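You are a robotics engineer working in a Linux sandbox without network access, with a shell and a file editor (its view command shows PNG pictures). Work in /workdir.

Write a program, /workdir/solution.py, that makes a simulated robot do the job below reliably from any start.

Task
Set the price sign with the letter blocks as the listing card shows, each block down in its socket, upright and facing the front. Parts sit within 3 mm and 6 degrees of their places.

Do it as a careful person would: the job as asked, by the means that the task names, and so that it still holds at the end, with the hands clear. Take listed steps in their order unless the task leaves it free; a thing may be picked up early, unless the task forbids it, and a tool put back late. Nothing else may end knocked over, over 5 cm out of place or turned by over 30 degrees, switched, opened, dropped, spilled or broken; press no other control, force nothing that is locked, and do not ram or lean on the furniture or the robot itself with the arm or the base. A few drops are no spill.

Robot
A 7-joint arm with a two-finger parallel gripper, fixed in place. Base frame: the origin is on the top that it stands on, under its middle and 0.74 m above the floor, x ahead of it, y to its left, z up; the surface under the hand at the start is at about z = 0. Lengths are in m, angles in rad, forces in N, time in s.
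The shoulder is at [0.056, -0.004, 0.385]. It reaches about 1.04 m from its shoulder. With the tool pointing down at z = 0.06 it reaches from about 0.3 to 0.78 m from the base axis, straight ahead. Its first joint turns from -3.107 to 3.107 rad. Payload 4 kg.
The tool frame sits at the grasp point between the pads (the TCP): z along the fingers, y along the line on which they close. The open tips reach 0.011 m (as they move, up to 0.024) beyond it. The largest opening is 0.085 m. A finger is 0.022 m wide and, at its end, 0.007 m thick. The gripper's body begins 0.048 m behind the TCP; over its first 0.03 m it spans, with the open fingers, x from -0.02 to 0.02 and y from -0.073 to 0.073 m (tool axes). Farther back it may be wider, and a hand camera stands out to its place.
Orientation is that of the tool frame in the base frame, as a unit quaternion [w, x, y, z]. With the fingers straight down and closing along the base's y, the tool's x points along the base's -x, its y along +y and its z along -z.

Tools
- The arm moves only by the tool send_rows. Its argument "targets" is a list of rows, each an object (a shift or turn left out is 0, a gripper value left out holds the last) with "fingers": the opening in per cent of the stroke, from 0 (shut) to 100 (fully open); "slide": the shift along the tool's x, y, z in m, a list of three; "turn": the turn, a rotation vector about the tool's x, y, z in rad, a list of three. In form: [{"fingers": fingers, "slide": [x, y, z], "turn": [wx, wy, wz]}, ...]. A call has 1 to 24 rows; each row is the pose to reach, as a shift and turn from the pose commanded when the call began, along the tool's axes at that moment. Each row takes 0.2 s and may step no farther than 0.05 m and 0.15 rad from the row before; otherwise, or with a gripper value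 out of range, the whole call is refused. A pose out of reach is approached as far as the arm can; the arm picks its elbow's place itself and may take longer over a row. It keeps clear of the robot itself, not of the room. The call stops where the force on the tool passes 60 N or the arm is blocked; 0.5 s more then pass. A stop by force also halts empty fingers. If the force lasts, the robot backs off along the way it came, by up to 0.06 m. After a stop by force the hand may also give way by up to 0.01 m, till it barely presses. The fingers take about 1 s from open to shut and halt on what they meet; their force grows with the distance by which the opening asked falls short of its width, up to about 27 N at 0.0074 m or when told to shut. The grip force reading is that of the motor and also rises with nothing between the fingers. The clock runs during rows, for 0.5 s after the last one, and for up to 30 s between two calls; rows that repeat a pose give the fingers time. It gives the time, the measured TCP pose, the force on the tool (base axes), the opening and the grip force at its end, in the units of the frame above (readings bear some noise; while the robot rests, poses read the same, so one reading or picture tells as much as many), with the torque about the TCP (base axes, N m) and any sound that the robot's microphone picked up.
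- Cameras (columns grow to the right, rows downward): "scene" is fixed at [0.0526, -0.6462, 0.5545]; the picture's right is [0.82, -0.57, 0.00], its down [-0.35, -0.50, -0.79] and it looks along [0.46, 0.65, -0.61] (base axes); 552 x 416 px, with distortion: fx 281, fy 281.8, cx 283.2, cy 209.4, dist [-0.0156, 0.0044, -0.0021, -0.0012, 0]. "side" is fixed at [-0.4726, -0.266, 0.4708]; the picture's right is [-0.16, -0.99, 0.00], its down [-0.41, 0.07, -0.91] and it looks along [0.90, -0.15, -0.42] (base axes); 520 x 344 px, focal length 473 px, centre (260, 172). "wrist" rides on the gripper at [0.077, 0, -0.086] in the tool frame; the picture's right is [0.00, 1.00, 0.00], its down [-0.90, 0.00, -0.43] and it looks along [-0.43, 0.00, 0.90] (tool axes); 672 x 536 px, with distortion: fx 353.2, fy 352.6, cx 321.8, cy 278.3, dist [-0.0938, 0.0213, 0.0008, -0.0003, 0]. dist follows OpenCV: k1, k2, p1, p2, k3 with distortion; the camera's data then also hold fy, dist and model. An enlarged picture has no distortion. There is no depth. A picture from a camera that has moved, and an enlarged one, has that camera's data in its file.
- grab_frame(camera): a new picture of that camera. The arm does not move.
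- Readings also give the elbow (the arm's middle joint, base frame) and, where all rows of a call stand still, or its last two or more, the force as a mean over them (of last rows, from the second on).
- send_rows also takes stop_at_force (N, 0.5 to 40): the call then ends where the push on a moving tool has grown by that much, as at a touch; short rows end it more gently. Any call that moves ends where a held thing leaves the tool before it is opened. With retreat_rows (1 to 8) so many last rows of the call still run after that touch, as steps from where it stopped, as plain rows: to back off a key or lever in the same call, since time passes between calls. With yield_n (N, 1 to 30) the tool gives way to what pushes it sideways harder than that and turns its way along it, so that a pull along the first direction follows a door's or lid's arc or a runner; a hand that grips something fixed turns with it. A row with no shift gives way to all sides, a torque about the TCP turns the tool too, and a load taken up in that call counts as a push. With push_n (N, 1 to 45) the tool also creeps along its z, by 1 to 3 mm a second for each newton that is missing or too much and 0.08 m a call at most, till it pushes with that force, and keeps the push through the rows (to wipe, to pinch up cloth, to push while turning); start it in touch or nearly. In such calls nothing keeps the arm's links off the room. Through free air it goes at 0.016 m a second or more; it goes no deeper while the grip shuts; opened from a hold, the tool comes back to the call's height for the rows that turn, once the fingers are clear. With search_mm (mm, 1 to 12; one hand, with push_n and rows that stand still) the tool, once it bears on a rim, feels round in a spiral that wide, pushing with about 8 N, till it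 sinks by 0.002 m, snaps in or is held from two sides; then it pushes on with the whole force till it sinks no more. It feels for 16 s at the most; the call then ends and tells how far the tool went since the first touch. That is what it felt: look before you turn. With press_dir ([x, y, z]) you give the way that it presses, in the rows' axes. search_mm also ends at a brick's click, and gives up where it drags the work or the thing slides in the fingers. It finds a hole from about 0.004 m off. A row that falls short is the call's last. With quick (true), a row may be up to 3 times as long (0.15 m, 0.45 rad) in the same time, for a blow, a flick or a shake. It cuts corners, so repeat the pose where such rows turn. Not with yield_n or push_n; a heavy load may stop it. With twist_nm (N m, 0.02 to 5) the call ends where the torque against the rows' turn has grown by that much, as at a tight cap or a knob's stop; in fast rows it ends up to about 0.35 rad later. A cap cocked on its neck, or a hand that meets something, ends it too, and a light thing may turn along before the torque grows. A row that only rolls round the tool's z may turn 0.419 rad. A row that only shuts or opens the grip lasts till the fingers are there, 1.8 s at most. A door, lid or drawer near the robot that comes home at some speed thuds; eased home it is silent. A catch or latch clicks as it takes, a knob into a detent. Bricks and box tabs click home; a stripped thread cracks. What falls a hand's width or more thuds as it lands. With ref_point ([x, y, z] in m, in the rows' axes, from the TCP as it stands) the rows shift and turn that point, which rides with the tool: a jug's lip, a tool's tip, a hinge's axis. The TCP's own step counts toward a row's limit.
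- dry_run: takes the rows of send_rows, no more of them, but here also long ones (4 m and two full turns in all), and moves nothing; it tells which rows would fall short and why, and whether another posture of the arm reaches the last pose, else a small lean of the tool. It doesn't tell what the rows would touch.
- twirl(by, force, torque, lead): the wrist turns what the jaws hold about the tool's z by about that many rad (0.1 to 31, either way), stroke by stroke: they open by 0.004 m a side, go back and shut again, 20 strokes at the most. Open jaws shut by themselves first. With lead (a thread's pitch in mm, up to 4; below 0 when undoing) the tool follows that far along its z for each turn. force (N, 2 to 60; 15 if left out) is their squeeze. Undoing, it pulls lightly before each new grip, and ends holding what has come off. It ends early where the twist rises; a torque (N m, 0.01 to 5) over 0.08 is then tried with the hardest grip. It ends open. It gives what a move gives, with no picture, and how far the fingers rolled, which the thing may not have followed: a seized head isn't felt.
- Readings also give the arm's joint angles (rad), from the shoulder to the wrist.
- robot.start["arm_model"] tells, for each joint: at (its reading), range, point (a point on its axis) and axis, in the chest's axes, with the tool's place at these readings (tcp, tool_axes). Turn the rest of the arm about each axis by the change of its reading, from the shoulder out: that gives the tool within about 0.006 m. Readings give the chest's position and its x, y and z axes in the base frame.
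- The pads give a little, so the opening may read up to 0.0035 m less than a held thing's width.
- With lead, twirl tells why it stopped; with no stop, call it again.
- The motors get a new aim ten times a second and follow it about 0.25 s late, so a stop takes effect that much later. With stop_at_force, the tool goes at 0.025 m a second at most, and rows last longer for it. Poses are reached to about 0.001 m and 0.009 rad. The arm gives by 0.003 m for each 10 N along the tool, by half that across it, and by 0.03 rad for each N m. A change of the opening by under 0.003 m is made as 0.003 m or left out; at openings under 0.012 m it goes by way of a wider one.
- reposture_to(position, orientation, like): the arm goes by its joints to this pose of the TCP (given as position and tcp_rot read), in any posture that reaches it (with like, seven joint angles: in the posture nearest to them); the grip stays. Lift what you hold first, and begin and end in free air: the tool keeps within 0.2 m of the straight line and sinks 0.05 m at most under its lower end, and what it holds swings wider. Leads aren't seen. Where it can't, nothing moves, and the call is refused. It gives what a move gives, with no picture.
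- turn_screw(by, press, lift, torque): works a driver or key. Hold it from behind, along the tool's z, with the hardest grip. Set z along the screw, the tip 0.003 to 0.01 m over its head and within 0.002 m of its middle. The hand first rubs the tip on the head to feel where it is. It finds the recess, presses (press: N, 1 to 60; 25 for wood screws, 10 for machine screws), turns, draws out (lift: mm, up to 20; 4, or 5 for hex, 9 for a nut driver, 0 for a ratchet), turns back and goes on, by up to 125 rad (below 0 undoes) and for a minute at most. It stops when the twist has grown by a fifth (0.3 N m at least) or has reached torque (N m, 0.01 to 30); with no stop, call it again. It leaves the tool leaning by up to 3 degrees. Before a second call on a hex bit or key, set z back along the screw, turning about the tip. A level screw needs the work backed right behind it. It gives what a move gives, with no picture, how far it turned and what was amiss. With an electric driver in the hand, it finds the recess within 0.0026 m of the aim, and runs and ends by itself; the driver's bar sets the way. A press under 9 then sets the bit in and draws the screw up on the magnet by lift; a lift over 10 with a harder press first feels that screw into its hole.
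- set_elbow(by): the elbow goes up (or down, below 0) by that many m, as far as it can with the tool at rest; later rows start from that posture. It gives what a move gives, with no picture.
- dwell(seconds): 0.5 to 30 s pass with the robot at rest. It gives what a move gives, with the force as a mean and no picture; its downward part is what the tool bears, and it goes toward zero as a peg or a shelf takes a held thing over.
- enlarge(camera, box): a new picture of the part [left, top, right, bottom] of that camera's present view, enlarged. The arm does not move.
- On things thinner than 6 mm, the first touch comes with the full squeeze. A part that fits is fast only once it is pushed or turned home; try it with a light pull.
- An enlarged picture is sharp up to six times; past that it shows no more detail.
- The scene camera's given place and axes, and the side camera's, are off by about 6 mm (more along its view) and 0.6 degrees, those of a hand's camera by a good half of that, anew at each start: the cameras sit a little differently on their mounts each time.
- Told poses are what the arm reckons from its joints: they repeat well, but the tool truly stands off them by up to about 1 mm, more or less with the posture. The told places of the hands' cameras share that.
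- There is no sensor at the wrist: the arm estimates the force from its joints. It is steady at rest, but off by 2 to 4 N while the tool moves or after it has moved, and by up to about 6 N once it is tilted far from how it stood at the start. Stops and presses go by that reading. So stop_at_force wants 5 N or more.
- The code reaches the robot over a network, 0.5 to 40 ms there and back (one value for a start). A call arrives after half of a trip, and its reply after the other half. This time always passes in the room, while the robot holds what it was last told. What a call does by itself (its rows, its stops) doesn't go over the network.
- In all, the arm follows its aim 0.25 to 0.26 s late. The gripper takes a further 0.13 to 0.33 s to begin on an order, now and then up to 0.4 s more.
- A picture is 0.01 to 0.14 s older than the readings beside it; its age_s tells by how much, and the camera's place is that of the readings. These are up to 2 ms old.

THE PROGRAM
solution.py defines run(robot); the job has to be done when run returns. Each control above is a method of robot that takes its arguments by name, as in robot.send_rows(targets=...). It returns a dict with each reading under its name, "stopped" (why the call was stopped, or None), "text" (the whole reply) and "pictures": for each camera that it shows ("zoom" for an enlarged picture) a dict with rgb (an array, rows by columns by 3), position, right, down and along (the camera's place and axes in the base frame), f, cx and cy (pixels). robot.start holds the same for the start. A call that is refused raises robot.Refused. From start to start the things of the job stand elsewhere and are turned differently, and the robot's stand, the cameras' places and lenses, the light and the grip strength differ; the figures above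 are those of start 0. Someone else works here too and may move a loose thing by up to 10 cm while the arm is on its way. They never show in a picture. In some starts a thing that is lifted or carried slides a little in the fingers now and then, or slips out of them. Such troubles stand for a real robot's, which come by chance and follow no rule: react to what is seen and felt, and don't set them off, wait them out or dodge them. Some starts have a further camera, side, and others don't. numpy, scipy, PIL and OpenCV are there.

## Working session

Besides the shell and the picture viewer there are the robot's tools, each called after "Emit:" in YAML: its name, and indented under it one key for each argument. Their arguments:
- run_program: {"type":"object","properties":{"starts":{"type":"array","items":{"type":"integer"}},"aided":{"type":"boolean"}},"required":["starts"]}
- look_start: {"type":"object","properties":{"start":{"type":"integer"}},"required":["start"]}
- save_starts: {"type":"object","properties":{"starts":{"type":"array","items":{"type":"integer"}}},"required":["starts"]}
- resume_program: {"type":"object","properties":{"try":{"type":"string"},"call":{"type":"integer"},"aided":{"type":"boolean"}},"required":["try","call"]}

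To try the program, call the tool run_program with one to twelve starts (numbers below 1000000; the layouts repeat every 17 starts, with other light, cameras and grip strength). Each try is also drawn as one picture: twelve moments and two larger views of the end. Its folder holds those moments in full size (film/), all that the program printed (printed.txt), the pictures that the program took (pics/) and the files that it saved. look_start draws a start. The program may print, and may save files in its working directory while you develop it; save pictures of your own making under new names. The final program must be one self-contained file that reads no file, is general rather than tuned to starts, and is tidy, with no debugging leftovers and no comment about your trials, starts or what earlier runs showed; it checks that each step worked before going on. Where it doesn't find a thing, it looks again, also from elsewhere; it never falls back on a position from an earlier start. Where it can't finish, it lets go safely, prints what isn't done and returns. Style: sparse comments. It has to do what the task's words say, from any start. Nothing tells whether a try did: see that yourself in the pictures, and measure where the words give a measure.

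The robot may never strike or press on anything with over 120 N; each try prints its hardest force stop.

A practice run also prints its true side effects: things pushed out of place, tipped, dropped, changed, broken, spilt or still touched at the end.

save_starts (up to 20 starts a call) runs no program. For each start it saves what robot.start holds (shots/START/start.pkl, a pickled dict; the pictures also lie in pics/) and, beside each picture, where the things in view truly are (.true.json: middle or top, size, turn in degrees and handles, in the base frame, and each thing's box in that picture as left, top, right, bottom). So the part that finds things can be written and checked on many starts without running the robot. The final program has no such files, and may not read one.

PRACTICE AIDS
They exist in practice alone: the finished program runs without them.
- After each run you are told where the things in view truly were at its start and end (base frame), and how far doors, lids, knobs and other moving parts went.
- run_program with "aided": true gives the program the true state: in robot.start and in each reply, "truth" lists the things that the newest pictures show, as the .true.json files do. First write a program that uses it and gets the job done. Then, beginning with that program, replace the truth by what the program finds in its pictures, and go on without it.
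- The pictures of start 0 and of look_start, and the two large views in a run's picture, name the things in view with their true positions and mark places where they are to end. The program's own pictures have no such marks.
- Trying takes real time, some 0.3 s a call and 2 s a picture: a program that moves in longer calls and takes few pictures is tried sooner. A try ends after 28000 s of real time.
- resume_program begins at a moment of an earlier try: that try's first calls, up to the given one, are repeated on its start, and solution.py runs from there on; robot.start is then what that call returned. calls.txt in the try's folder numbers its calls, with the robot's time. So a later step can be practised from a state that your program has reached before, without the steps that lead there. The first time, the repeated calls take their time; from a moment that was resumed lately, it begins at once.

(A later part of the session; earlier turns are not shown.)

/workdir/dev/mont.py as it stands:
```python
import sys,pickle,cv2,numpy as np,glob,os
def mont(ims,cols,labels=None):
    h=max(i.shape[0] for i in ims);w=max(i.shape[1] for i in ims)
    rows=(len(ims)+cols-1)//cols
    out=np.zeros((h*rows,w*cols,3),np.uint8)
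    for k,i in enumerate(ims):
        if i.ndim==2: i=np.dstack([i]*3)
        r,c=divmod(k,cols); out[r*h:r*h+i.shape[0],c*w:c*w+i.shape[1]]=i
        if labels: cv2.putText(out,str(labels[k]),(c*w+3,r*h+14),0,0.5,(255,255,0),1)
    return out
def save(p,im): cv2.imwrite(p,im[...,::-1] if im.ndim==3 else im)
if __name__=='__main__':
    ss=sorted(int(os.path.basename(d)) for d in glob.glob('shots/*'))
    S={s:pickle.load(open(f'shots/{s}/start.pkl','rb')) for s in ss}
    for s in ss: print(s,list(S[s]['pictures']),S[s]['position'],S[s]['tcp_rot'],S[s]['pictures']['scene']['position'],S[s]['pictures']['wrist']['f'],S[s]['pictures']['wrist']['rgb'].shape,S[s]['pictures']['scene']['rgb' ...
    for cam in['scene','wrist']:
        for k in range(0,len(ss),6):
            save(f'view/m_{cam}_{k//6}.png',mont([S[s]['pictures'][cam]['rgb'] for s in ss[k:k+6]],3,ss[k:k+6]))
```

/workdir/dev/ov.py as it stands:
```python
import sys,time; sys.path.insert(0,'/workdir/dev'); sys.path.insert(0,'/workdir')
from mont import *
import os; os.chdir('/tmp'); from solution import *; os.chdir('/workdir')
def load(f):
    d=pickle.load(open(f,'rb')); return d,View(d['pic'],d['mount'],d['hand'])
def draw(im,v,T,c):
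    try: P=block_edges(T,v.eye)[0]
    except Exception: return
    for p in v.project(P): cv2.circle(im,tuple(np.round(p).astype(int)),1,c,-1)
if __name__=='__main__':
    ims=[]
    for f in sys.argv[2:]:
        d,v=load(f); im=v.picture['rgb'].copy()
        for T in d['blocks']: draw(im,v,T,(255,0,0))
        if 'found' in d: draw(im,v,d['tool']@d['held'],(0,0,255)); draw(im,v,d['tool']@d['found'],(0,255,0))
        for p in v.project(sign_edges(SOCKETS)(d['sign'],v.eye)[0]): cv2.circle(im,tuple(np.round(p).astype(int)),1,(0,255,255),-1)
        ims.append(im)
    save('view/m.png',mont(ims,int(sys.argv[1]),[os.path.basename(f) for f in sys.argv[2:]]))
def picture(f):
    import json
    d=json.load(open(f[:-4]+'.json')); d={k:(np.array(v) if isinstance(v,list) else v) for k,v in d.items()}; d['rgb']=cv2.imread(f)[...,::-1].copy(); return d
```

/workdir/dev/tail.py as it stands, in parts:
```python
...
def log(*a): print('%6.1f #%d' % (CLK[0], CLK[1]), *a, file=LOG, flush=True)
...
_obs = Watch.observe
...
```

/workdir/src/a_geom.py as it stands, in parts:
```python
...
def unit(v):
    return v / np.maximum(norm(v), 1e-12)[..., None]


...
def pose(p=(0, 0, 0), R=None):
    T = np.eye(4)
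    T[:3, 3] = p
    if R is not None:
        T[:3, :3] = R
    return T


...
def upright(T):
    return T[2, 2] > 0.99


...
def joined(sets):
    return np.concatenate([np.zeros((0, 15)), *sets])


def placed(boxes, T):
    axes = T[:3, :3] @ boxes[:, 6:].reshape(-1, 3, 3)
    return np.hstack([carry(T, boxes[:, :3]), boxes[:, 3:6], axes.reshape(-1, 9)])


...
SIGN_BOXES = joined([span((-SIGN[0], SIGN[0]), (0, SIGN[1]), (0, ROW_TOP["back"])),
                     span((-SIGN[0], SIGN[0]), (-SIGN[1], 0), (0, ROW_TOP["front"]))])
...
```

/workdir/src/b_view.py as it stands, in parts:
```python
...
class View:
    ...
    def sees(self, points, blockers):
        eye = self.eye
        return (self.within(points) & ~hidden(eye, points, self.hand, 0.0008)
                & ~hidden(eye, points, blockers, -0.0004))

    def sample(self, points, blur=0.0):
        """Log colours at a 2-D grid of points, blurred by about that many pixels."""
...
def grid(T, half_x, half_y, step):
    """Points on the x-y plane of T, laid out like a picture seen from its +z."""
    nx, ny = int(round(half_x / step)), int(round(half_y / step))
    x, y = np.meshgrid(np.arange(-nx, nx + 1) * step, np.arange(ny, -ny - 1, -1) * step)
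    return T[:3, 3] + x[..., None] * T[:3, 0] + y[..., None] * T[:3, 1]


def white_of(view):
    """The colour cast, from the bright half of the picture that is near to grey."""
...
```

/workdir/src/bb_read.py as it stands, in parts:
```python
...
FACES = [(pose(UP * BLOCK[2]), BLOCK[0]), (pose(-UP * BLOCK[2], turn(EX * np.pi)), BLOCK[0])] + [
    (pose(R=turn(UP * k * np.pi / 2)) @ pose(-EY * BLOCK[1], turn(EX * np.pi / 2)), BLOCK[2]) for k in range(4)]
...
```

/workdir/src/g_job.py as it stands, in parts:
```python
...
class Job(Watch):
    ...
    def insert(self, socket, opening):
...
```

Emit:
run_program:
  starts: [0,8,9,11,12,13]
  aided: true

```text
start 0: the program ran to its end; ended at 428 s after 293 calls; force stops 0; side effects: none; picture: runs/012_start0/film.png
truly, at the start (base frame, m): price sign base middle [0.308, -0.373, 0.022], turned -42.0 degrees; letter j block middle [0.166, -0.142, 0.027], turned -39.0 degrees; letter a block middle [0.469, -0.446, 0.027], turned -43.0 degrees; letter c block middle [0.557, -0.441, 0.027], turned -131.0 degrees; letter k block middle [0.253, -0.139, 0.027], turned -42.0 degrees; letter e block middle [0.078, -0.145, 0.027], turned -133.0 degrees; letter t block middle [0.474, -0.534, 0.027], turned -41.0 degrees; letter x block middle [0.562, -0.528, 0.027], turned -43.0 degrees; letter s block middle [0.163, -0.055, 0.027], turned -45.0 degrees; dollar sign block middle [0.168, -0.23, 0.027], turned -134.0 degrees; digit one block middle [0.603, -0.482, 0.027], turned -133.0 degrees; digit eight block middle [0.428, -0.493, 0.027], turned -43.0 degrees; letter d block middle [0.51, -0.4, 0.027], turned 47.0 degrees; digit three block middle [0.515, -0.487, 0.027], turned 51.0 degrees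; letter r block middle [0.211, -0.185, 0.027], turned -135.0 degrees; second block board middle [0.515, -0.487, 0.004], turned -42.0 degrees
truly, at the end (base frame, m): price sign base middle [0.308, -0.373, 0.022], turned -42.0 degrees; letter j block middle [0.276, -0.297, 0.051], turned -42.0 degrees; letter a block middle [0.298, -0.318, 0.051], turned -42.0 degrees; letter c block middle [0.32, -0.338, 0.051], turned -42.0 degrees; letter k block middle [0.342, -0.358, 0.051], turned -42.0 degrees; letter e block middle [0.078, -0.145, 0.027], turned -133.0 degrees; letter t block middle [0.387, -0.398, 0.051], turned -43.0 degrees; letter x block middle [0.23, -0.348, 0.029], turned -42.0 degrees; letter s block middle [0.252, -0.368, 0.029], turned -42.0 degrees; dollar sign block middle [0.297, -0.409, 0.029], turned -42.0 degrees; digit one block middle [0.319, -0.429, 0.029], turned -42.0 degrees; digit eight block middle [0.341, -0.448, 0.029], turned -42.0 degrees; letter r block middle [0.211, -0.185, 0.027], turned -135.0 degrees; letter d block middle [0.51, -0.4, 0.027], turned 47.0 degrees; digit three block middle [0.515, -0.487, 0.027], turned 51.0 degrees; second block board middle [0.515, -0.487, 0.004], turned -42.0 degrees
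Looking again: no grasp for the block.
Looking again: no grasp for the block.
Looking again: no grasp for the block.
Looking again: no grasp for the block.
Looking again: no grasp for the block.
Looking again: no grasp for the block.
Looking again: no grasp for the block.
Looking again: no grasp for the block.
Looking again: no grasp for the block.
Looking again: no grasp for the block.
Not done: back row, place 5.

start 8: the program ran to its end; ended at 367 s after 239 calls; force stops 0; side effects: none; picture: runs/012_start8/film.png
truly, at the start (base frame, m): price sign base middle [0.478, -0.032, 0.022], turned -14.0 degrees; letter j block middle [0.237, 0.012, 0.027], turned -1.0 degrees; letter a block middle [0.655, 0.001, 0.027], turned -5.0 degrees; letter c block middle [0.72, 0.06, 0.027], turned -93.0 degrees; letter k block middle [0.304, 0.068, 0.027], turned -4.0 degrees; letter e block middle [0.169, -0.043, 0.027], turned -96.0 degrees; letter t block middle [0.713, -0.064, 0.027], turned -3.0 degrees; letter x block middle [0.778, -0.006, 0.027], turned -5.0 degrees; letter s block middle [0.181, 0.08, 0.027], turned -7.0 degrees; dollar sign block middle [0.293, -0.055, 0.027], turned -96.0 degrees; digit one block middle [0.782, 0.056, 0.027], turned -95.0 degrees; digit eight block middle [0.651, -0.06, 0.027], turned -5.0 degrees; listing card middle [0.471, 0.288, 0.133], turned -1.0 degrees; letter d block middle [0.658, 0.063, 0.027], turned 85.0 degrees; digit five block middle [0.243, 0.074, 0.027], turned -8.0 degrees; letter r block middle [0.299, 0.007, 0.027], turned -97.0 degrees
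truly, at the end (base frame, m): price sign base middle [0.478, -0.032, 0.022], turned -14.0 degrees; letter j block middle [0.413, 0.019, 0.051], turned -14.0 degrees; letter a block middle [0.442, 0.012, 0.051], turned -14.0 degrees; letter c block middle [0.471, 0.005, 0.051], turned -13.0 degrees; letter k block middle [0.501, -0.002, 0.051], turned -13.0 degrees; letter e block middle [0.529, -0.009, 0.051], turned -14.0 degrees; letter t block middle [0.559, -0.016, 0.051], turned -14.0 degrees; letter x block middle [0.397, -0.047, 0.029], turned -14.0 degrees; letter s block middle [0.427, -0.054, 0.029], turned -14.0 degrees; dollar sign block middle [0.485, -0.069, 0.029], turned -14.0 degrees; digit one block middle [0.514, -0.076, 0.029], turned -14.0 degrees; digit eight block middle [0.542, -0.083, 0.029], turned -14.0 degrees; letter r block middle [0.299, 0.007, 0.027], turned -97.0 degrees; letter d block middle [0.658, 0.063, 0.027], turned 85.0 degrees; letter m block middle [0.231, -0.049, 0.027], turned -7.0 degrees; digit three block middle [0.717, -0.002, 0.027], turned 89.0 degrees
The sign is set as the card shows.

start 9: the program ran to its end; ended at 400 s after 269 calls; force stops 0; side effects: none; picture: runs/012_start9/film.png
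truly, at the start (base frame, m): price sign base middle [0.491, -0.041, 0.022], turned -3.0 degrees; letter j block middle [0.231, 0.014, 0.027], turned 4.0 degrees; letter a block middle [0.663, 0.012, 0.027], turned -5.0 degrees; letter c block middle [0.729, 0.07, 0.027], turned -93.0 degrees; letter k block middle [0.293, 0.076, 0.027], turned 1.0 degrees; letter e block middle [0.169, -0.048, 0.027], turned -90.0 degrees; letter t block middle [0.721, -0.054, 0.027], turned -3.0 degrees; letter x block middle [0.787, 0.004, 0.027], turned -5.0 degrees; letter s block middle [0.169, 0.076, 0.027], turned -2.0 degrees; dollar sign block middle [0.293, -0.048, 0.027], turned -91.0 degrees; digit one block middle [0.791, 0.066, 0.027], turned -95.0 degrees; digit eight block middle [0.659, -0.05, 0.027], turned -5.0 degrees; listing card middle [0.556, 0.335, 0.133], turned 0.0 degrees; letter d block middle [0.667, 0.074, 0.027], turned 85.0 degrees; letter r block middle [0.293, 0.014, 0.027], turned -91.0 degrees; digit three block middle [0.725, 0.008, 0.027], turned 89.0 degrees
truly, at the end (base frame, m): price sign base middle [0.491, -0.041, 0.022], turned -3.0 degrees; letter j block middle [0.418, -0.003, 0.051], turned -4.0 degrees; letter a block middle [0.448, -0.004, 0.051], turned -3.0 degrees; letter c block middle [0.478, -0.007, 0.051], turned -3.0 degrees; letter k block middle [0.508, -0.008, 0.051], turned -3.0 degrees; letter e block middle [0.537, -0.01, 0.051], turned -4.0 degrees; letter t block middle [0.567, -0.011, 0.051], turned -3.0 degrees; letter x block middle [0.414, -0.071, 0.029], turned -3.0 degrees; letter s block middle [0.444, -0.073, 0.029], turned -3.0 degrees; dollar sign block middle [0.503, -0.076, 0.029], turned -3.0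 degrees; digit one block middle [0.534, -0.078, 0.029], turned -3.0 degrees; digit eight block middle [0.563, -0.079, 0.029], turned -3.0 degrees; letter r block middle [0.293, 0.014, 0.027], turned -91.0 degrees; letter d block middle [0.667, 0.074, 0.027], turned 85.0 degrees; digit three block middle [0.725, 0.008, 0.027], turned 89.0 degrees; letter m block middle [0.231, -0.048, 0.027], turned -2.0 degrees
The sign is set as the card shows.

start 11: the program ran to its end; ended at 397 s after 259 calls; force stops 0; side effects: none; picture: runs/012_start11/film.png
truly, at the start (base frame, m): price sign base middle [0.483, -0.036, 0.022], turned -6.0 degrees; letter j block middle [0.239, 0.018, 0.027], turned 5.0 degrees; letter a block middle [0.653, 0.018, 0.027], turned 3.0 degrees; letter c block middle [0.71, 0.085, 0.027], turned -85.0 degrees; letter k block middle [0.299, 0.081, 0.027], turned 3.0 degrees; letter e block middle [0.178, -0.046, 0.027], turned -89.0 degrees; letter t block middle [0.72, -0.039, 0.027], turned 5.0 degrees; letter x block middle [0.777, 0.028, 0.027], turned 3.0 degrees; letter s block middle [0.175, 0.078, 0.027], turned -1.0 degrees; dollar sign block middle [0.302, -0.043, 0.027], turned -90.0 degrees; digit one block middle [0.772, 0.09, 0.027], turned -87.0 degrees; digit eight block middle [0.658, -0.044, 0.027], turned 3.0 degrees; listing card middle [0.511, 0.316, 0.133], turned 3.0 degrees; digit five block middle [0.237, 0.08, 0.027], turned -1.0 degrees
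truly, at the end (base frame, m): price sign base middle [0.483, -0.036, 0.022], turned -6.0 degrees; letter j block middle [0.412, 0.005, 0.051], turned -6.0 degrees; letter a block middle [0.441, 0.002, 0.051], turned -6.0 degrees; letter c block middle [0.472, -0.002, 0.051], turned -5.0 degrees; letter k block middle [0.501, -0.004, 0.051], turned -5.0 degrees; letter e block middle [0.531, -0.008, 0.051], turned -6.0 degrees; letter t block middle [0.561, -0.01, 0.051], turned -5.0 degrees; letter x block middle [0.405, -0.063, 0.029], turned -6.0 degrees; letter s block middle [0.435, -0.066, 0.029], turned -5.0 degrees; dollar sign block middle [0.495, -0.071, 0.029], turned -6.0 degrees; digit one block middle [0.524, -0.074, 0.029], turned -6.0 degrees; digit eight block middle [0.554, -0.078, 0.029], turned -6.0 degrees; letter r block middle [0.301, 0.019, 0.027], turned -90.0 degrees; letter d block middle [0.648, 0.08, 0.027], turned 93.0 degrees; letter m block middle [0.24, -0.044, 0.027], turned -1.0 degrees; digit three block middle [0.715, 0.023, 0.027], turned 97.0 degrees
Looking again: the arm stopped on its way (stopped in row 7: the held thing left the tool; the commanded pose is now the measured one).
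The sign is set as the card shows.

start 12: the program ran to its end; ended at 372 s after 242 calls; force stops 0; side effects: none; picture: runs/012_start12/film.png
truly, at the start (base frame, m): price sign base middle [0.477, -0.022, 0.022], turned -9.0 degrees; letter j block middle [0.232, 0.005, 0.027], turned 3.0 degrees; letter a block middle [0.671, -0.001, 0.027], turned 0.0 degrees; letter c block middle [0.731, 0.063, 0.027], turned -88.0 degrees; letter k block middle [0.295, 0.066, 0.027], turned 0.0 degrees; letter e block middle [0.169, -0.056, 0.027], turned -91.0 degrees; letter t block middle [0.735, -0.061, 0.027], turned 2.0 degrees; letter x block middle [0.795, 0.003, 0.027], turned 0.0 degrees; letter s block middle [0.171, 0.068, 0.027], turned -3.0 degrees; dollar sign block middle [0.293, -0.058, 0.027], turned -92.0 degrees; digit one block middle [0.793, 0.065, 0.027], turned -90.0 degrees; digit eight block middle [0.673, -0.063, 0.027], turned 0.0 degrees; listing card middle [0.465, 0.311, 0.133], turned -4.0 degrees; letter d block middle [0.669, 0.061, 0.027], turned 90.0 degrees; digit five block middle [0.233, 0.067, 0.027], turned -4.0 degrees; letter r block middle [0.294, 0.004, 0.027], turned -92.0 degrees
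truly, at the end (base frame, m): price sign base middle [0.477, -0.022, 0.022], turned -9.0 degrees; letter j block middle [0.409, 0.024, 0.051], turned -9.0 degrees; letter a block middle [0.438, 0.019, 0.051], turned -9.0 degrees; letter c block middle [0.467, 0.014, 0.051], turned -8.0 degrees; letter k block middle [0.497, 0.01, 0.051], turned -8.0 degrees; letter e block middle [0.527, 0.005, 0.051], turned -9.0 degrees; letter t block middle [0.556, 0.001, 0.051], turned -9.0 degrees; letter x block middle [0.397, -0.043, 0.029], turned -9.0 degrees; letter s block middle [0.427, -0.048, 0.029], turned -10.0 degrees; dollar sign block middle [0.487, -0.058, 0.029], turned -9.0 degrees; digit one block middle [0.517, -0.062, 0.029], turned -9.0 degrees; digit eight block middle [0.546, -0.067, 0.029], turned -10.0 degrees; letter r block middle [0.294, 0.004, 0.027], turned -92.0 degrees; letter d block middle [0.669, 0.061, 0.027], turned 90.0 degrees; letter m block middle [0.231, -0.057, 0.027], turned -3.0 degrees; first block board middle [0.232, 0.005, 0.004], turned -1.0 degrees
The sign is set as the card shows.

start 13: the program ran to its end; ended at 585 s after 394 calls; force stops 0; side effects: none; picture: runs/012_start13/film.png
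truly, at the start (base frame, m): price sign base middle [0.482, 0.012, 0.022], turned 5.0 degrees; letter j block middle [0.239, 0.011, 0.027], turned 5.0 degrees; letter a block middle [0.674, -0.002, 0.027], turned 7.0 degrees; letter c block middle [0.726, 0.069, 0.027], turned -82.0 degrees; letter k block middle [0.3, 0.074, 0.027], turned 2.0 degrees; letter e block middle [0.178, -0.052, 0.027], turned -89.0 degrees; letter t block middle [0.744, -0.054, 0.027], turned 8.0 degrees; letter x block middle [0.796, 0.016, 0.027], turned 7.0 degrees; letter s block middle [0.176, 0.071, 0.027], turned -1.0 degrees; dollar sign block middle [0.302, -0.05, 0.027], turned -90.0 degrees; digit one block middle [0.788, 0.077, 0.027], turned -83.0 degrees; digit eight block middle [0.682, -0.063, 0.027], turned 6.0 degrees; letter d block middle [0.665, 0.06, 0.027], turned 96.0 degrees; listing card middle [0.448, 0.304, 0.133], turned -6.0 degrees; letter r block middle [0.301, 0.012, 0.027], turned -90.0 degrees; digit three block middle [0.735, 0.007, 0.027], turned 100.0 degrees
truly, at the end (base frame, m): price sign base middle [0.482, 0.012, 0.022], turned 5.0 degrees; letter j block middle [0.404, 0.039, 0.051], turned 5.0 degrees; letter a block middle [0.434, 0.042, 0.051], turned 5.0 degrees; letter c block middle [0.465, 0.045, 0.051], turned 5.0 degrees; letter k block middle [0.494, 0.047, 0.051], turned 5.0 degrees; letter e block middle [0.524, 0.049, 0.051], turned 5.0 degrees; letter t block middle [0.554, 0.053, 0.051], turned 5.0 degrees; letter x block middle [0.411, -0.029, 0.029], turned 5.0 degrees; letter s block middle [0.441, -0.026, 0.029], turned 5.0 degrees; dollar sign block middle [0.501, -0.021, 0.029], turned 6.0 degrees; digit one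 block middle [0.531, -0.018, 0.029], turned 5.0 degrees; digit eight block middle [0.56, -0.015, 0.029], turned 4.0 degrees; letter r block middle [0.301, 0.012, 0.027], turned -90.0 degrees; letter d block middle [0.665, 0.06, 0.027], turned 96.0 degrees; digit three block middle [0.735, 0.007, 0.027], turned 100.0 degrees; letter m block middle [0.24, -0.051, 0.027], turned -1.0 degrees
Looking again: the arm stopped on its way (stopped in row 5: the held thing left the tool; the commanded pose is now the measured one).
The sign is set as the card shows.
```

```bash
cd /workdir && cat > dev/lg.sh <<'EOF'
#!/bin/bash
for d in "$@"; do echo "== $d"; grep -v -e 'hold d' -e ' pre ' -e 'release off' -e 'STOP [789]: touch' -e 'STOP 3: it sank' -e ' #2[36] observe' -e 'note_spares' -e 'examine [X$8S] .*True' -e find_sign\ -e ' inspect' runs/$d/log.txt | sed 's/np.float64//g' | cut -c1-${W:-170}; done
EOF
chmod +x dev/lg.sh; dev/lg.sh 012_start0 | tail -n 32 | head -n 12;  dev/lg.sh 012_start13 | head -n 70; dev/lg.sh 012_start{9,11} | grep -v ' pick '; grep -c 'PUSH None' runs/012*/log.txt;  grep -c 'PUSH [0-9]' runs/012*/log.txt
```

```text
runs/012_start0/log.txt: 311.5 #209 pick T to [388, -400, 51] up c0.01 tilt 0>0 roll 11>8 w24
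runs/012_start0/log.txt: 330.6 #223 STOP 5: touch F [0.0, 0.1, 0.3] [388.0, -399.5, 87.6]
runs/012_start0/log.txt: 333.7 #224 PUSH None [388.0, -399.3, 77.0] [-3.1, 2.1, 9.1]
runs/012_start0/log.txt: 337.0 #227 observe [387.1, -399.1, 50.6] gone [] new ?~_(354,-379,56)0.00
runs/012_start0/log.txt: 339.7 #230 free_spot -> [194.7, -500.0, -0.4]
runs/012_start0/log.txt: 344.2 #232 JOINTS [-0.817, -0.08, 1.358, 2.48, -0.185, 0.887, -0.712]
runs/012_start0/log.txt: 344.2 #233 STUCK step no grasp for the block
runs/012_start0/log.txt: 349.4 #236 free_spot -> [194.7, -500.0, -0.4]
runs/012_start0/log.txt: 352.3 #239 STUCK step no grasp for the block
runs/012_start0/log.txt: 356.2 #242 free_spot -> [214.8, -477.7, -0.4]
runs/012_start0/log.txt: 360.2 #245 STUCK step no grasp for the block
runs/012_start0/log.txt: 364.6 #248 free_spot -> [214.8, -477.7, -0.4]
== 012_start13
runs/012_start13/log.txt:   2.6 #2 JOINTS [-0.7, 0.609, -1.227, 1.635, 0.59, 1.321, 2.519]
runs/012_start13/log.txt:  22.4 #13 find_sign -> ([481.0, 11.4, -0.0], (5.5), [-1.2, 1.1, 2.6])
runs/012_start13/log.txt:  59.0 #37 pick 1 to [529, -18, 29] up c0.65 tilt 8>7 roll 1>103 w24
runs/012_start13/log.txt:  91.4 #57 pick E to [523, 49, 51] up c1.66 tilt 30>30 roll 11>70 w24
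runs/012_start13/log.txt: 120.8 #75 pick J to [404, 37, 51] up c0.97 tilt 15>15 roll 1>-0 w24
runs/012_start13/log.txt: 137.1 #84   sign True [-0.8, 1.2, -0.3] -1.0
runs/012_start13/log.txt: 147.3 #93 pick S to [440, -26, 29] up c1.82 tilt 30>30 roll -15>7 w24
runs/012_start13/log.txt: 169.8 #107 STOP 5: touch F [-1.9, -1.2, 2.4] [447.5, -25.2, 64.4]
runs/012_start13/log.txt: 172.9 #108 PUSH None [447.7, -24.9, 53.2] [-4.4, -1.3, 10.4]
runs/012_start13/log.txt: 176.2 #112 pick X to [410, -29, 29] up c0.67 tilt 8>7 roll 5>12 w24
runs/012_start13/log.txt: 203.0 #130 pick $ to [499, -20, 29] up c1.42 tilt 15>15 roll -62>7 w24
runs/012_start13/log.txt: 218.4 #138 STOP 5: the held thing left the tool F [-3.1, -3.2, 0.6] [349.9, -44.6, 128.9]
runs/012_start13/log.txt: 218.4 #138 STUCK step the arm stopped on its way (stopped in row 5: the held thing left the tool; the commanded pose is now the measured one)
runs/012_start13/log.txt: 220.0 #139 search $
runs/012_start13/log.txt: 222.2 #142 observe [349.9, -44.6, 48.0] gone [] new ?~(499,-20,29)0.66 $~_(357,-45,12)1.00
runs/012_start13/log.txt: 222.2 #142 search -> True
runs/012_start13/log.txt: 279.6 #168 JOINTS [0.187, 1.201, 1.501, 2.428, 1.803, -1.691, -3.063]
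runs/012_start13/log.txt: 285.4 #171 JOINTS [0.829, 1.285, 1.536, 2.059, 2.091, -1.393, -2.246]
runs/012_start13/log.txt: 288.3 #172 JOINTS [0.881, 1.319, 1.349, 1.768, 2.389, -1.408, -1.803]
runs/012_start13/log.txt: 294.3 #175 JOINTS [0.216, 1.29, 1.312, 1.772, 2.114, -1.789, -2.608]
runs/012_start13/log.txt: 295.0 #176 JOINTS [0.216, 1.29, 1.312, 1.772, 2.114, -1.789, -2.608]
runs/012_start13/log.txt: 300.6 #179 JOINTS [0.969, 1.033, 1.391, 2.321, 2.005, -0.908, -1.131]
runs/012_start13/log.txt: 303.7 #180 JOINTS [1.417, 1.171, 1.302, 2.388, 2.11, -0.588, -0.735]
runs/012_start13/log.txt: 309.4 #183 JOINTS [0.342, 0.843, 1.377, 1.983, 2.068, -1.21, -1.189]
runs/012_start13/log.txt: 309.4 #184 free_spot -> [494.9, -127.3, 0.1]
runs/012_start13/log.txt: 309.4 #185 pick $ to [495, -127, 12] LYING c13.13 tilt 8>8 roll -4>21 w24
runs/012_start13/log.txt: 312.2 #186 JOINTS [0.649, 1.168, 1.325, 2.232, 1.895, -1.178, -1.941]
runs/012_start13/log.txt: 314.0 #188 JOINTS [0.63, 1.239, 1.248, 2.25, 1.784, -1.148, -1.88]
runs/012_start13/log.txt: 319.4 #192 JOINTS [0.681, 1.117, 1.377, 2.253, 1.96, -1.187, -1.939]
runs/012_start13/log.txt: 321.5 #193 JOINTS [0.424, 1.197, 1.292, 1.74, 2.042, -1.288, -1.871]
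runs/012_start13/log.txt: 327.6 #196 STOP 6: touch F [-2.4, -1.9, 2.8] [491.0, -126.7, 36.3]
runs/012_start13/log.txt: 330.2 #198 JOINTS [0.41, 1.227, 1.25, 1.716, 2.018, -1.258, -1.89]
runs/012_start13/log.txt: 333.7 #201 JOINTS [0.607, 0.934, 1.569, 2.107, 1.993, -1.189, -2.005]
runs/012_start13/log.txt: 333.7 #202 free_spot -> [574.4, -119.2, 0.1]
runs/012_start13/log.txt: 333.7 #203 pick $ to [574, -119, 19] up c8.64 tilt 38>52 roll 16>36 w24
runs/012_start13/log.txt: 336.8 #204 JOINTS [0.141, 1.525, 1.19, 0.693, 2.283, -1.899, -2.499]
runs/012_start13/log.txt: 338.1 #206 JOINTS [0.183, 1.548, 1.185, 0.829, 2.276, -1.812, -2.443]
runs/012_start13/log.txt: 340.3 #207 JOINTS [0.211, 1.573, 1.176, 0.922, 2.264, -1.742, -2.403]
runs/012_start13/log.txt: 341.6 #209 JOINTS [0.213, 1.571, 1.178, 0.923, 2.265, -1.744, -2.403]
runs/012_start13/log.txt: 343.6 #210 JOINTS [0.234, 1.443, 1.225, 0.974, 2.34, -1.829, -2.346]
runs/012_start13/log.txt: 356.0 #218 pick 8 to [559, -14, 29] up c0.34 tilt 0>0 roll 13>7 w24
runs/012_start13/log.txt: 360.8 #219 JOINTS [0.349, 1.283, 1.185, 1.141, 2.007, -1.358, -2.327]
runs/012_start13/log.txt: 368.8 #225 JOINTS [0.351, 1.262, 1.183, 1.134, 2.026, -1.37, -2.346]
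runs/012_start13/log.txt: 370.7 #226 JOINTS [0.62, 1.136, 1.22, 1.691, 1.991, -1.199, -2.128]
runs/012_start13/log.txt: 381.7 #234 JOINTS [0.613, 1.145, 1.203, 1.693, 1.981, -1.182, -2.147]
runs/012_start13/log.txt: 381.7 #235 observe [558.5, -15.7, 29.0] gone [('?', [498.4, -21.4, 28.6])] new 
runs/012_start13/log.txt: 381.7 #236 DRY would fall short: row 4, 5, 6, 7, 8, 9, 10, 11, 12, 13 (row 4: joint 7 at its end (1 is at the shoulder); short by 0.029 m and 0.
runs/012_start13/log.txt: 381.7 #237 DRY would fall short: row 3, 4, 5, 6, 7, 8, 9, 10, 11, 12, 13 (row 3: joint 7 at its end (1 is at the shoulder); short by 0.007 m and
runs/012_start13/log.txt: 381.7 #238 DRY would fall short: row 4, 5, 6, 7, 8, 9, 10, 11, 12, 13 (row 4: joint 7 at its end (1 is at the shoulder); short by 0.028 m and 0.
runs/012_start13/log.txt: 388.5 #240 JOINTS [0.604, 0.824, 1.543, 2.21, 2.051, -1.072, -1.977]
runs/012_start13/log.txt: 388.5 #241 free_spot -> [414.0, -136.0, -0.4]
runs/012_start13/log.txt: 388.5 #242 pick $ to [414, -136, 19] up c0.49 tilt 0>0 roll 19>27 w24
runs/012_start13/log.txt: 401.9 #249 JOINTS [0.377, 1.15, 1.196, 1.574, 2.019, -1.227, -2.002]
runs/012_start13/log.txt: 404.1 #250 JOINTS [0.394, 1.007, 1.23, 2.096, 1.96, -1.035, -1.552]
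runs/012_start13/log.txt: 410.1 #253 STOP 6: touch F [-1.5, -1.2, 1.8] [414.3, -135.3, 45.1]
runs/012_start13/log.txt: 412.7 #257 pick $ to [498, -21, 29] up c0.46 tilt 0>0 roll -63>8 w24
runs/012_start13/log.txt: 417.6 #258 JOINTS [0.424, 1.154, 1.332, 2.119, 1.824, -1.164, -3.019]
runs/012_start13/log.txt: 419.3 #260 JOINTS [0.401, 1.225, 1.264, 2.122, 1.724, -1.138, -2.995]
runs/012_start13/log.txt: 421.6 #261 JOINTS [0.387, 1.286, 1.208, 2.115, 1.641, -1.119, -2.967]
runs/012_start13/log.txt: 422.8 #263 JOINTS [0.387, 1.286, 1.208, 2.115, 1.641, -1.119, -2.967]
runs/012_start13/log.txt: 424.7 #264 JOINTS [0.452, 1.14, 1.4, 2.108, 1.873, -1.216, -3.063]
runs/012_start13/log.txt: 428.0 #265 JOINTS [0.658, 1.051, 1.203, 1.911, 1.988, -1.087, -2.0]
runs/012_start13/log.txt: 428.9 #267 JOINTS [0.66, 1.047, 1.204, 1.906, 1.995, -1.089, -2.0]
runs/012_start13/log.txt: 436.2 #272 STOP 4: touch F [-2.3, 0.9, 2.1] [498.9, -20.5, 66.8]
runs/012_start13/log.txt: 439.3 #273 PUSH None [499.0, -20.6, 56.2] [-4.3, -1.8, 6.8]
runs/012_start13/log.txt: 442.6 #277 pick A to [433, 41, 51] up c0.00 tilt 0>0 roll 8>-1 w24
runs/012_start13/log.txt: 445.4 #278 JOINTS [0.456, 1.25, 1.131, 1.197, 2.051, -1.309, -2.412]
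runs/012_start13/log.txt: 453.3 #284 JOINTS [0.461, 1.236, 1.15, 1.197, 2.053, -1.33, -2.423]
runs/012_start13/log.txt: 456.0 #285 JOINTS [0.871, 0.998, 1.21, 2.117, 1.951, -1.002, -2.019]
== 012_start9
runs/012_start9/log.txt:   3.6 #2 JOINTS [-0.55, 0.415, -0.661, 1.62, 0.269, 1.199, 2.971]
runs/012_start9/log.txt:  57.1 #37 find_sign -> ([490.9, -40.6, 0.0], (-3.5), [6.8, -1.9, 6.3])
runs/012_start9/log.txt:  64.6 #47 observe [231.4, 13.4, 48.0] gone [] new $~(293,-48,27)0.98 J(231,15,27)0.96 ?~(293,14,27)0.62 ?~(169,15,27)0.58 E(169,-47,27)0.99 ?~(23
runs/012_start9/log.txt:  70.1 #50 observe [723.2, 6.1, 48.0] gone [] new ?~(783,-58,27)0.54 T(721,-54,27)1.00 ?~(725,9,27)0.75 8~(659,-50,27)0.99 1(791,66,27)0.96 C(729,
runs/012_start9/log.txt: 156.6 #98 STOP 4: touch F [-0.5, -0.1, -1.0] [539.5, 0.2, 91.5]
runs/012_start9/log.txt: 159.7 #99 PUSH None [539.2, 1.0, 90.1] [-3.7, 1.4, 8.6]
runs/012_start9/log.txt: 163.0 #100 PUSH 4 [538.0, 1.5, 79.2] [0.2, 0.1, -1.2]
runs/012_start9/log.txt: 172.3 #106 observe [230.9, 14.7, 27.0] gone [('?', [231.1, 56.2, 20.0])] new 
runs/012_start9/log.txt: 196.9 #124 observe [169.1, 76.8, 27.0] gone [] new ?~(231,76,27)0.87
runs/012_start9/log.txt: 318.7 #208 STOP 4: touch F [0.7, 1.2, -0.8] [478.1, -7.0, 88.4]
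runs/012_start9/log.txt: 321.8 #209 PUSH None [478.2, -6.9, 77.8] [-2.4, 2.0, 9.7]
runs/012_start9/log.txt: 395.9 #266 inspect 
runs/012_start9/log.txt: 400.4 #269 END real 380
== 012_start11
runs/012_start11/log.txt:   4.3 #2 JOINTS [-0.457, 0.382, -0.496, 1.618, 0.19, 1.189, 3.063]
runs/012_start11/log.txt:  25.8 #13 find_sign -> ([482.2, -36.4, -0.0], (-5.6), [1.5, 0.7, 0.5])
runs/012_start11/log.txt: 121.1 #69 STOP 4: touch F [-0.5, -0.3, -0.6] [494.7, -69.9, 66.0]
runs/012_start11/log.txt: 124.3 #70 PUSH None [494.9, -69.6, 55.1] [-1.7, -0.4, 10.1]
runs/012_start11/log.txt: 134.6 #76 observe [238.5, 17.9, 27.0] gone [('?', [236.5, 87.3, 20.0])] new ?~(235,80,27)0.87
runs/012_start11/log.txt: 178.8 #106 STOP 4: touch F [-1.0, -0.7, 1.4] [443.4, -66.7, 64.0]
runs/012_start11/log.txt: 181.9 #107 PUSH None [443.0, -66.5, 52.9] [-2.0, 0.9, 8.9]
runs/012_start11/log.txt: 279.9 #174   sign True [1.4, -0.1, 0.3] 4.0
runs/012_start11/log.txt: 286.6 #179 STOP 4: touch F [-1.3, -0.2, 1.0] [471.5, -0.8, 88.8]
runs/012_start11/log.txt: 289.8 #180 PUSH None [471.6, -1.4, 78.0] [-2.1, -0.8, 9.2]
runs/012_start11/log.txt: 305.2 #191 STOP 7: the held thing left the tool F [-0.5, -0.9, -0.8] [652.9, 17.7, 127.4]
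runs/012_start11/log.txt: 305.2 #191 STUCK step the arm stopped on its way (stopped in row 7: the held thing left the tool; the commanded pose is now the measured one)
runs/012_start11/log.txt: 306.7 #192 search A
runs/012_start11/log.txt: 308.6 #195 observe [652.9, 17.7, 48.0] gone [] new A(652,18,27)1.00
runs/012_start11/log.txt: 308.6 #195 search -> True
runs/012_start11/log.txt: 379.4 #249 inspect 
runs/012_start11/log.txt: 397.1 #259   sign True [0.3, 1.0, -0.6] 3.1
runs/012_start11/log.txt: 397.1 #259 END real 395
runs/012_start0/log.txt:2
runs/012_start11/log.txt:3
runs/012_start12/log.txt:4
runs/012_start13/log.txt:3
runs/012_start8/log.txt:2
runs/012_start9/log.txt:2
runs/012_start0/log.txt:0
runs/012_start11/log.txt:0
runs/012_start12/log.txt:1
runs/012_start13/log.txt:0
runs/012_start8/log.txt:0
runs/012_start9/log.txt:1grep:  inspect: No such file or directory
grep:  inspect: No such file or directory
grep:  inspect: No such file or directory
grep:  inspect: No such file or directory
```

```bash
cd /workdir && sed -i 's/-e find_sign\\ -e/-e/' dev/lg.sh && cat dev/lg.sh && python3 dev/ov.py 2 runs/012_start0/227_obs.pkl runs/012_start13/142_obs.pkl runs/012_start9/047_obs.pkl runs/012_start11/0{23,26}_obs.pkl; sed -n '/#142/,/#185/p' runs/012_start13/log.txt | cut -c1-200 | grep -v JOINTS; sed -n 142,186p runs/012_start13/calls.txt | awk '{printf "%s:%s:%s ", $1,$2,$4}'
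```

```text
#!/bin/bash
for d in "$@"; do echo "== $d"; grep -v -e 'hold d' -e ' pre ' -e 'release off' -e 'STOP [789]: touch' -e 'STOP 3: it sank' -e ' #2[36] observe' -e 'note_spares' -e 'examine [X$8S] .*True' -e ' inspect' runs/$d/log.txt | sed 's/np.float64//g' | cut -c1-${W:-170}; done
 222.2 #142 observe [349.9, -44.6, 48.0] gone [] new ?~(499,-20,29)0.66 $~_(357,-45,12)1.00
 222.2 #142 search -> True
 253.7 #157 examine $ $ [357.3, -45.4, 12.0] -> $ False 1.0 True
 288.3 #173 examine $ $ [356.7, -45.3, 12.0] -> $ False 1.0 True
 303.7 #181 examine $ $ [357.5, -45.9, 12.0] -> $ True 1.0 True
 309.4 #184 free_spot -> [494.9, -127.3, 0.1]
 309.4 #185 pick $ to [495, -127, 12] LYING c13.13 tilt 8>8 roll -4>21 w24
142:222.2:enlarge 143:224.1:dry_run 144:226.5:send_rows 145:226.6:enlarge 146:227.6:dry_run 147:232.1:send_rows 148:235.2:send_rows 149:235.2:enlarge 150:236.1:dry_run 151:240.6:send_rows 152:245.1:send_rows 153:245.1:enlarge 154:246.2:dry_run 155:250.8:send_rows 156:253.7:send_rows 157:253.7:enlarge 158:255.2:dry_run 159:259.7:send_rows 160:260.4:send_rows 161:260.4:enlarge 162:261.4:dry_run 163:265.9:send_rows 164:269.1:send_rows 165:269.1:enlarge 166:269.8:dry_run 167:274.3:send_rows 168:279.6:send_rows 169:279.7:enlarge 170:280.9:dry_run 171:285.4:send_rows 172:288.3:send_rows 173:288.3:enlarge 174:289.8:dry_run 175:294.3:send_rows 176:295.0:send_rows 177:295.0:enlarge 178:296.0:dry_run 179:300.6:send_rows 180:303.7:send_rows 181:303.7:enlarge 182:305.3:dry_run 183:309.4:send_rows 184:309.4:grab_frame 185:309.7:dry_run 186:312.2:send_rows 
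```

View /workdir/view/m.png

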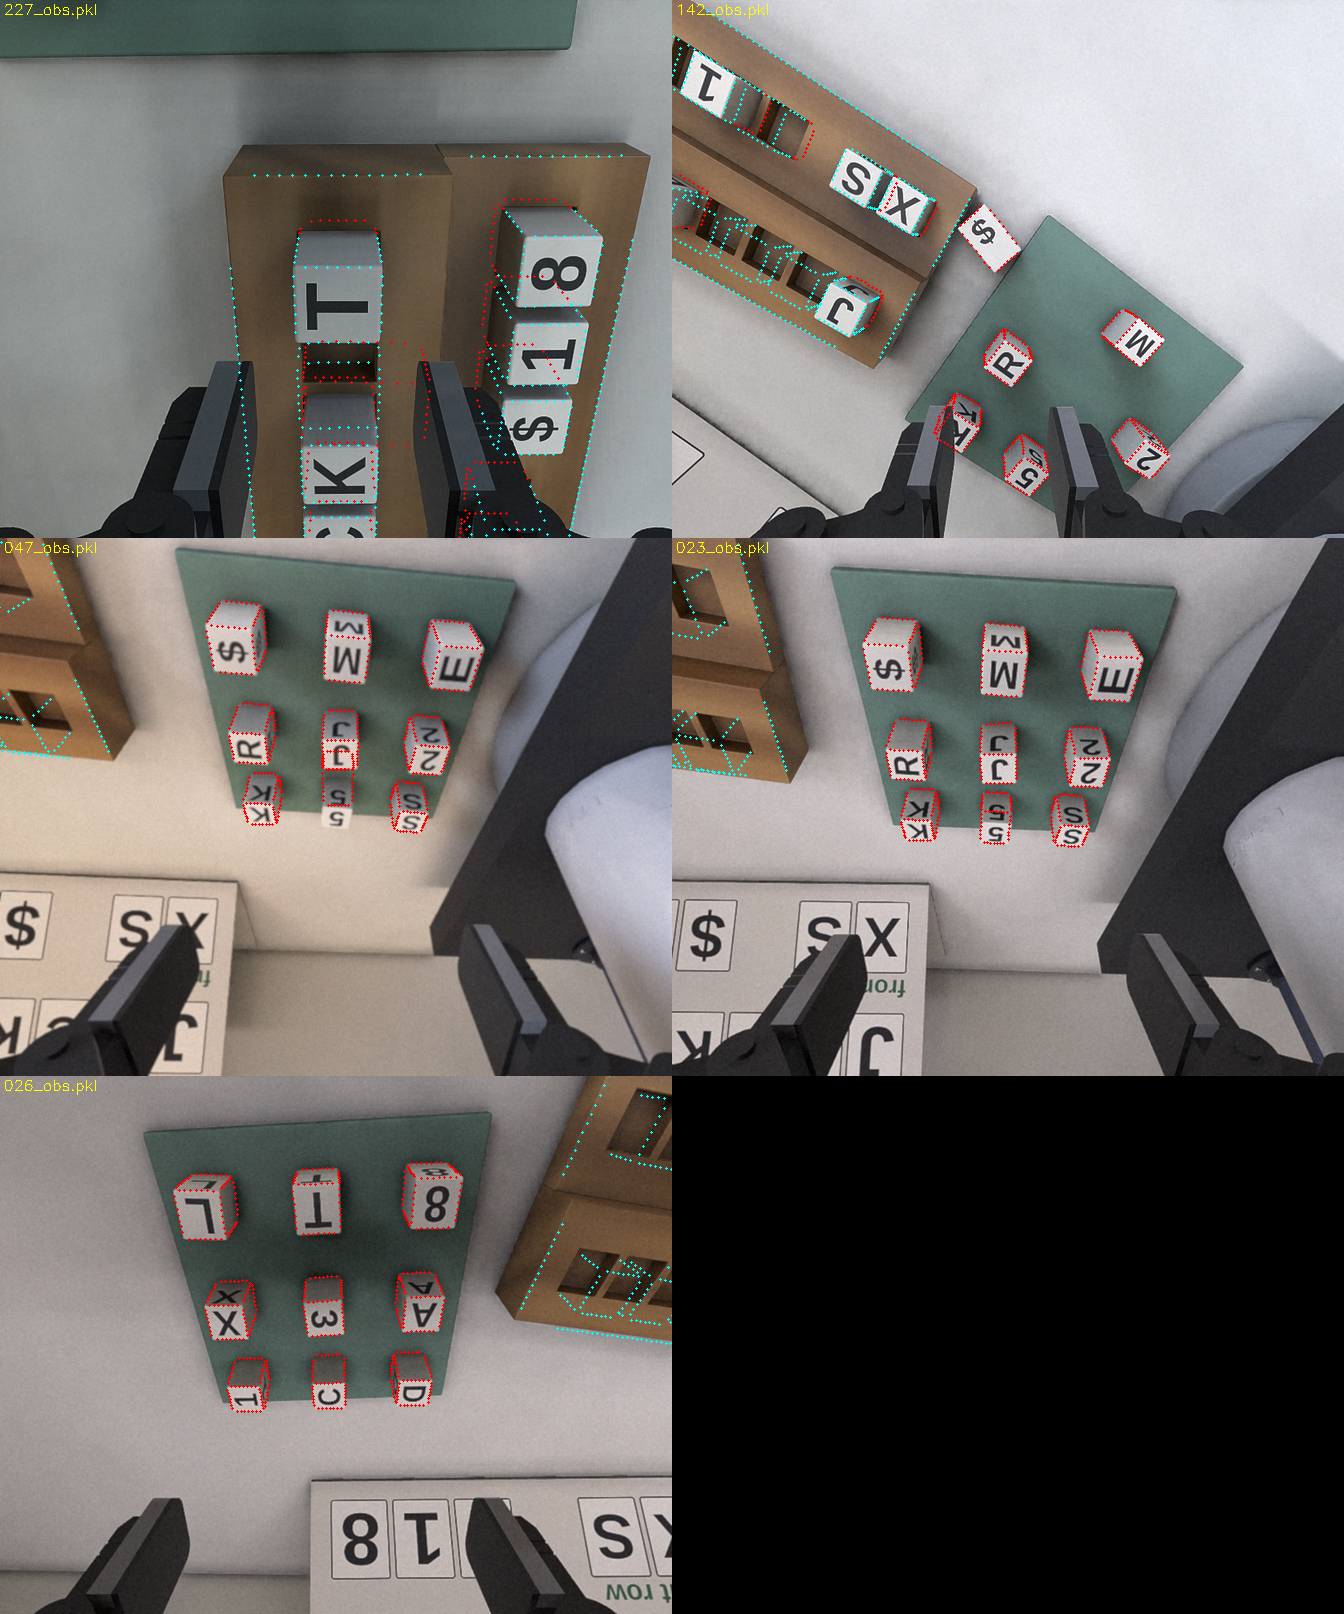

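```bash
cd /workdir && ls runs/012_start9/pics | grep png | head -16 | tr '\n' ' '; cat > dev/t_pale.py <<'EOF'
import sys; sys.path.insert(0,'/workdir/dev')
from ov import *
import glob
np.set_printoptions(precision=2,suppress=True,linewidth=200)
for run in sorted(glob.glob('runs/01[02]_*')):
    tops=[];wood=[];sides=[]
    for f in sorted(glob.glob(run+'/*_obs.pkl')+glob.glob(run+'/*_aim.pkl')[::2]):
        d,v=load(f); w=white_of(v); boxes=joined([placed(SIGN_BOXES,d['sign']),*map(block_box,d['blocks'])])
        for T in d['blocks']:
            if not upright(T): continue
            for k,(F,h) in enumerate(FACES):
                face=T@F; P=grid(face,.0095,h-.0025,.0019); sh=v.sees(P.reshape(-1,3)+face[:3,2]*.0005,boxes)
                if sh.mean()<.5 or unit(v.eye-face[:3,3])@face[:3,2]<.12: continue
                c=v.sample(P,1).reshape(-1,3)[sh]; c=c[c.mean(1)>=np.percentile(c.mean(1),35)]-w
                (tops if k==0 else sides).append([np.percentile(c[:,0]-c[:,2],70),np.exp(np.percentile(c[:,1],30))-12])
        for x in np.arange(-3,4)*.03:
            for y,z in ((.01,.044),(-.057,.022),(.057,.044)):
                P=grid(d['sign']@pose([x,y,z+.0005]),.01,.006,.002); sh=v.sees(P.reshape(-1,3),boxes)
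                if sh.all():
                    c=v.sample(P,1).reshape(-1,3)-w; wood.append([np.percentile(c[:,0]-c[:,2],70),np.exp(np.percentile(c[:,1],30))-12])
    tops,wood,sides=map(np.array,(tops,wood,sides))
    print(run[5:],'top rb',np.percentile(tops[:,0],[50,98,100]),'L',np.percentile(tops[:,1],[0,5,50]).round(),'| side rb',np.percentile(sides[:,0],[50,98,100]),'L',np.percentile(sides[:,1],[0,5]).round(),'| wood rb',np.percentile(wood[:,0],[0,2,50]),'L',np.percentile(wood[:,1],[50,98]).round())
EOF
python3 dev/t_pale.py
```

```text
000_scene.png 000_side.png 000_wrist.png 005_wrist.png 008_zoom.png 012_zoom.png 015_zoom.png 019_wrist.png 022_zoom.png 026_zoom.png 029_zoom.png 033_wrist.png 036_zoom.png 040_zoom.png 043_zoom.png 047_wrist.png 010_start0 top rb [0.   0.03 0.04] L [ 78. 121. 155.] | side rb [-0.05  0.07  0.13] L [53. 58.] | wood rb [0.39 0.39 0.5 ] L [75. 96.]
010_start3 top rb [0.01 0.02 0.03] L [125. 150. 180.] | side rb [-0.01  0.08  0.09] L [67. 72.] | wood rb [0.41 0.42 0.51] L [ 89. 102.]
010_start4 top rb [0.01 0.02 0.03] L [105. 120. 165.] | side rb [0.01 0.14 0.19] L [38. 48.] | wood rb [0.34 0.34 0.49] L [69. 98.]
010_start5 top rb [0.01 0.05 0.05] L [119. 128. 177.] | side rb [-0.   0.1  0.1] L [52. 53.] | wood rb [0.36 0.36 0.5 ] L [83. 98.]
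010_start6 top rb [0.   0.03 0.04] L [131. 170. 190.] | side rb [-0.02  0.1   0.13] L [60. 66.] | wood rb [0.41 0.42 0.52] L [ 90. 121.]
010_start7 top rb [0.   0.03 0.03] L [155. 173. 202.] | side rb [-0.07  0.09  0.1 ] L [67. 69.] | wood rb [0.38 0.39 0.52] L [ 99. 119.]
012_start0 top rb [0.01 0.05 0.07] L [ 25.  61. 157.] | side rb [-0.03  0.31  0.33] L [34. 41.] | wood rb [0.39 0.41 0.51] L [73. 92.]
012_start11 top rb [0.   0.03 0.04] L [120. 143. 193.] | side rb [0.04 0.32 0.34] L [38. 47.] | wood rb [0.32 0.37 0.51] L [ 88. 114.]
012_start12 top rb [0.   0.04 0.08] L [ 82. 113. 186.] | side rb [0.03 0.24 0.29] L [35. 40.] | wood rb [0.38 0.39 0.5 ] L [ 83. 113.]
012_start13 top rb [0.01 0.05 0.4 ] L [ 63. 145. 189.] | side rb [0.01 0.36 0.39] L [44. 64.] | wood rb [0.34 0.34 0.5 ] L [ 91. 116.]
012_start8 top rb [-0.01  0.02  0.02] L [169. 174. 233.] | side rb [0.05 0.38 0.4 ] L [58. 70.] | wood rb [0.43 0.44 0.59] L [112. 140.]
012_start9 top rb [-0.05  0.07  0.1 ] L [119. 146. 200.] | side rb [-0.05  0.22  0.25] L [47. 52.] | wood rb [0.36 0.37 0.49] L [ 95. 128.]
```

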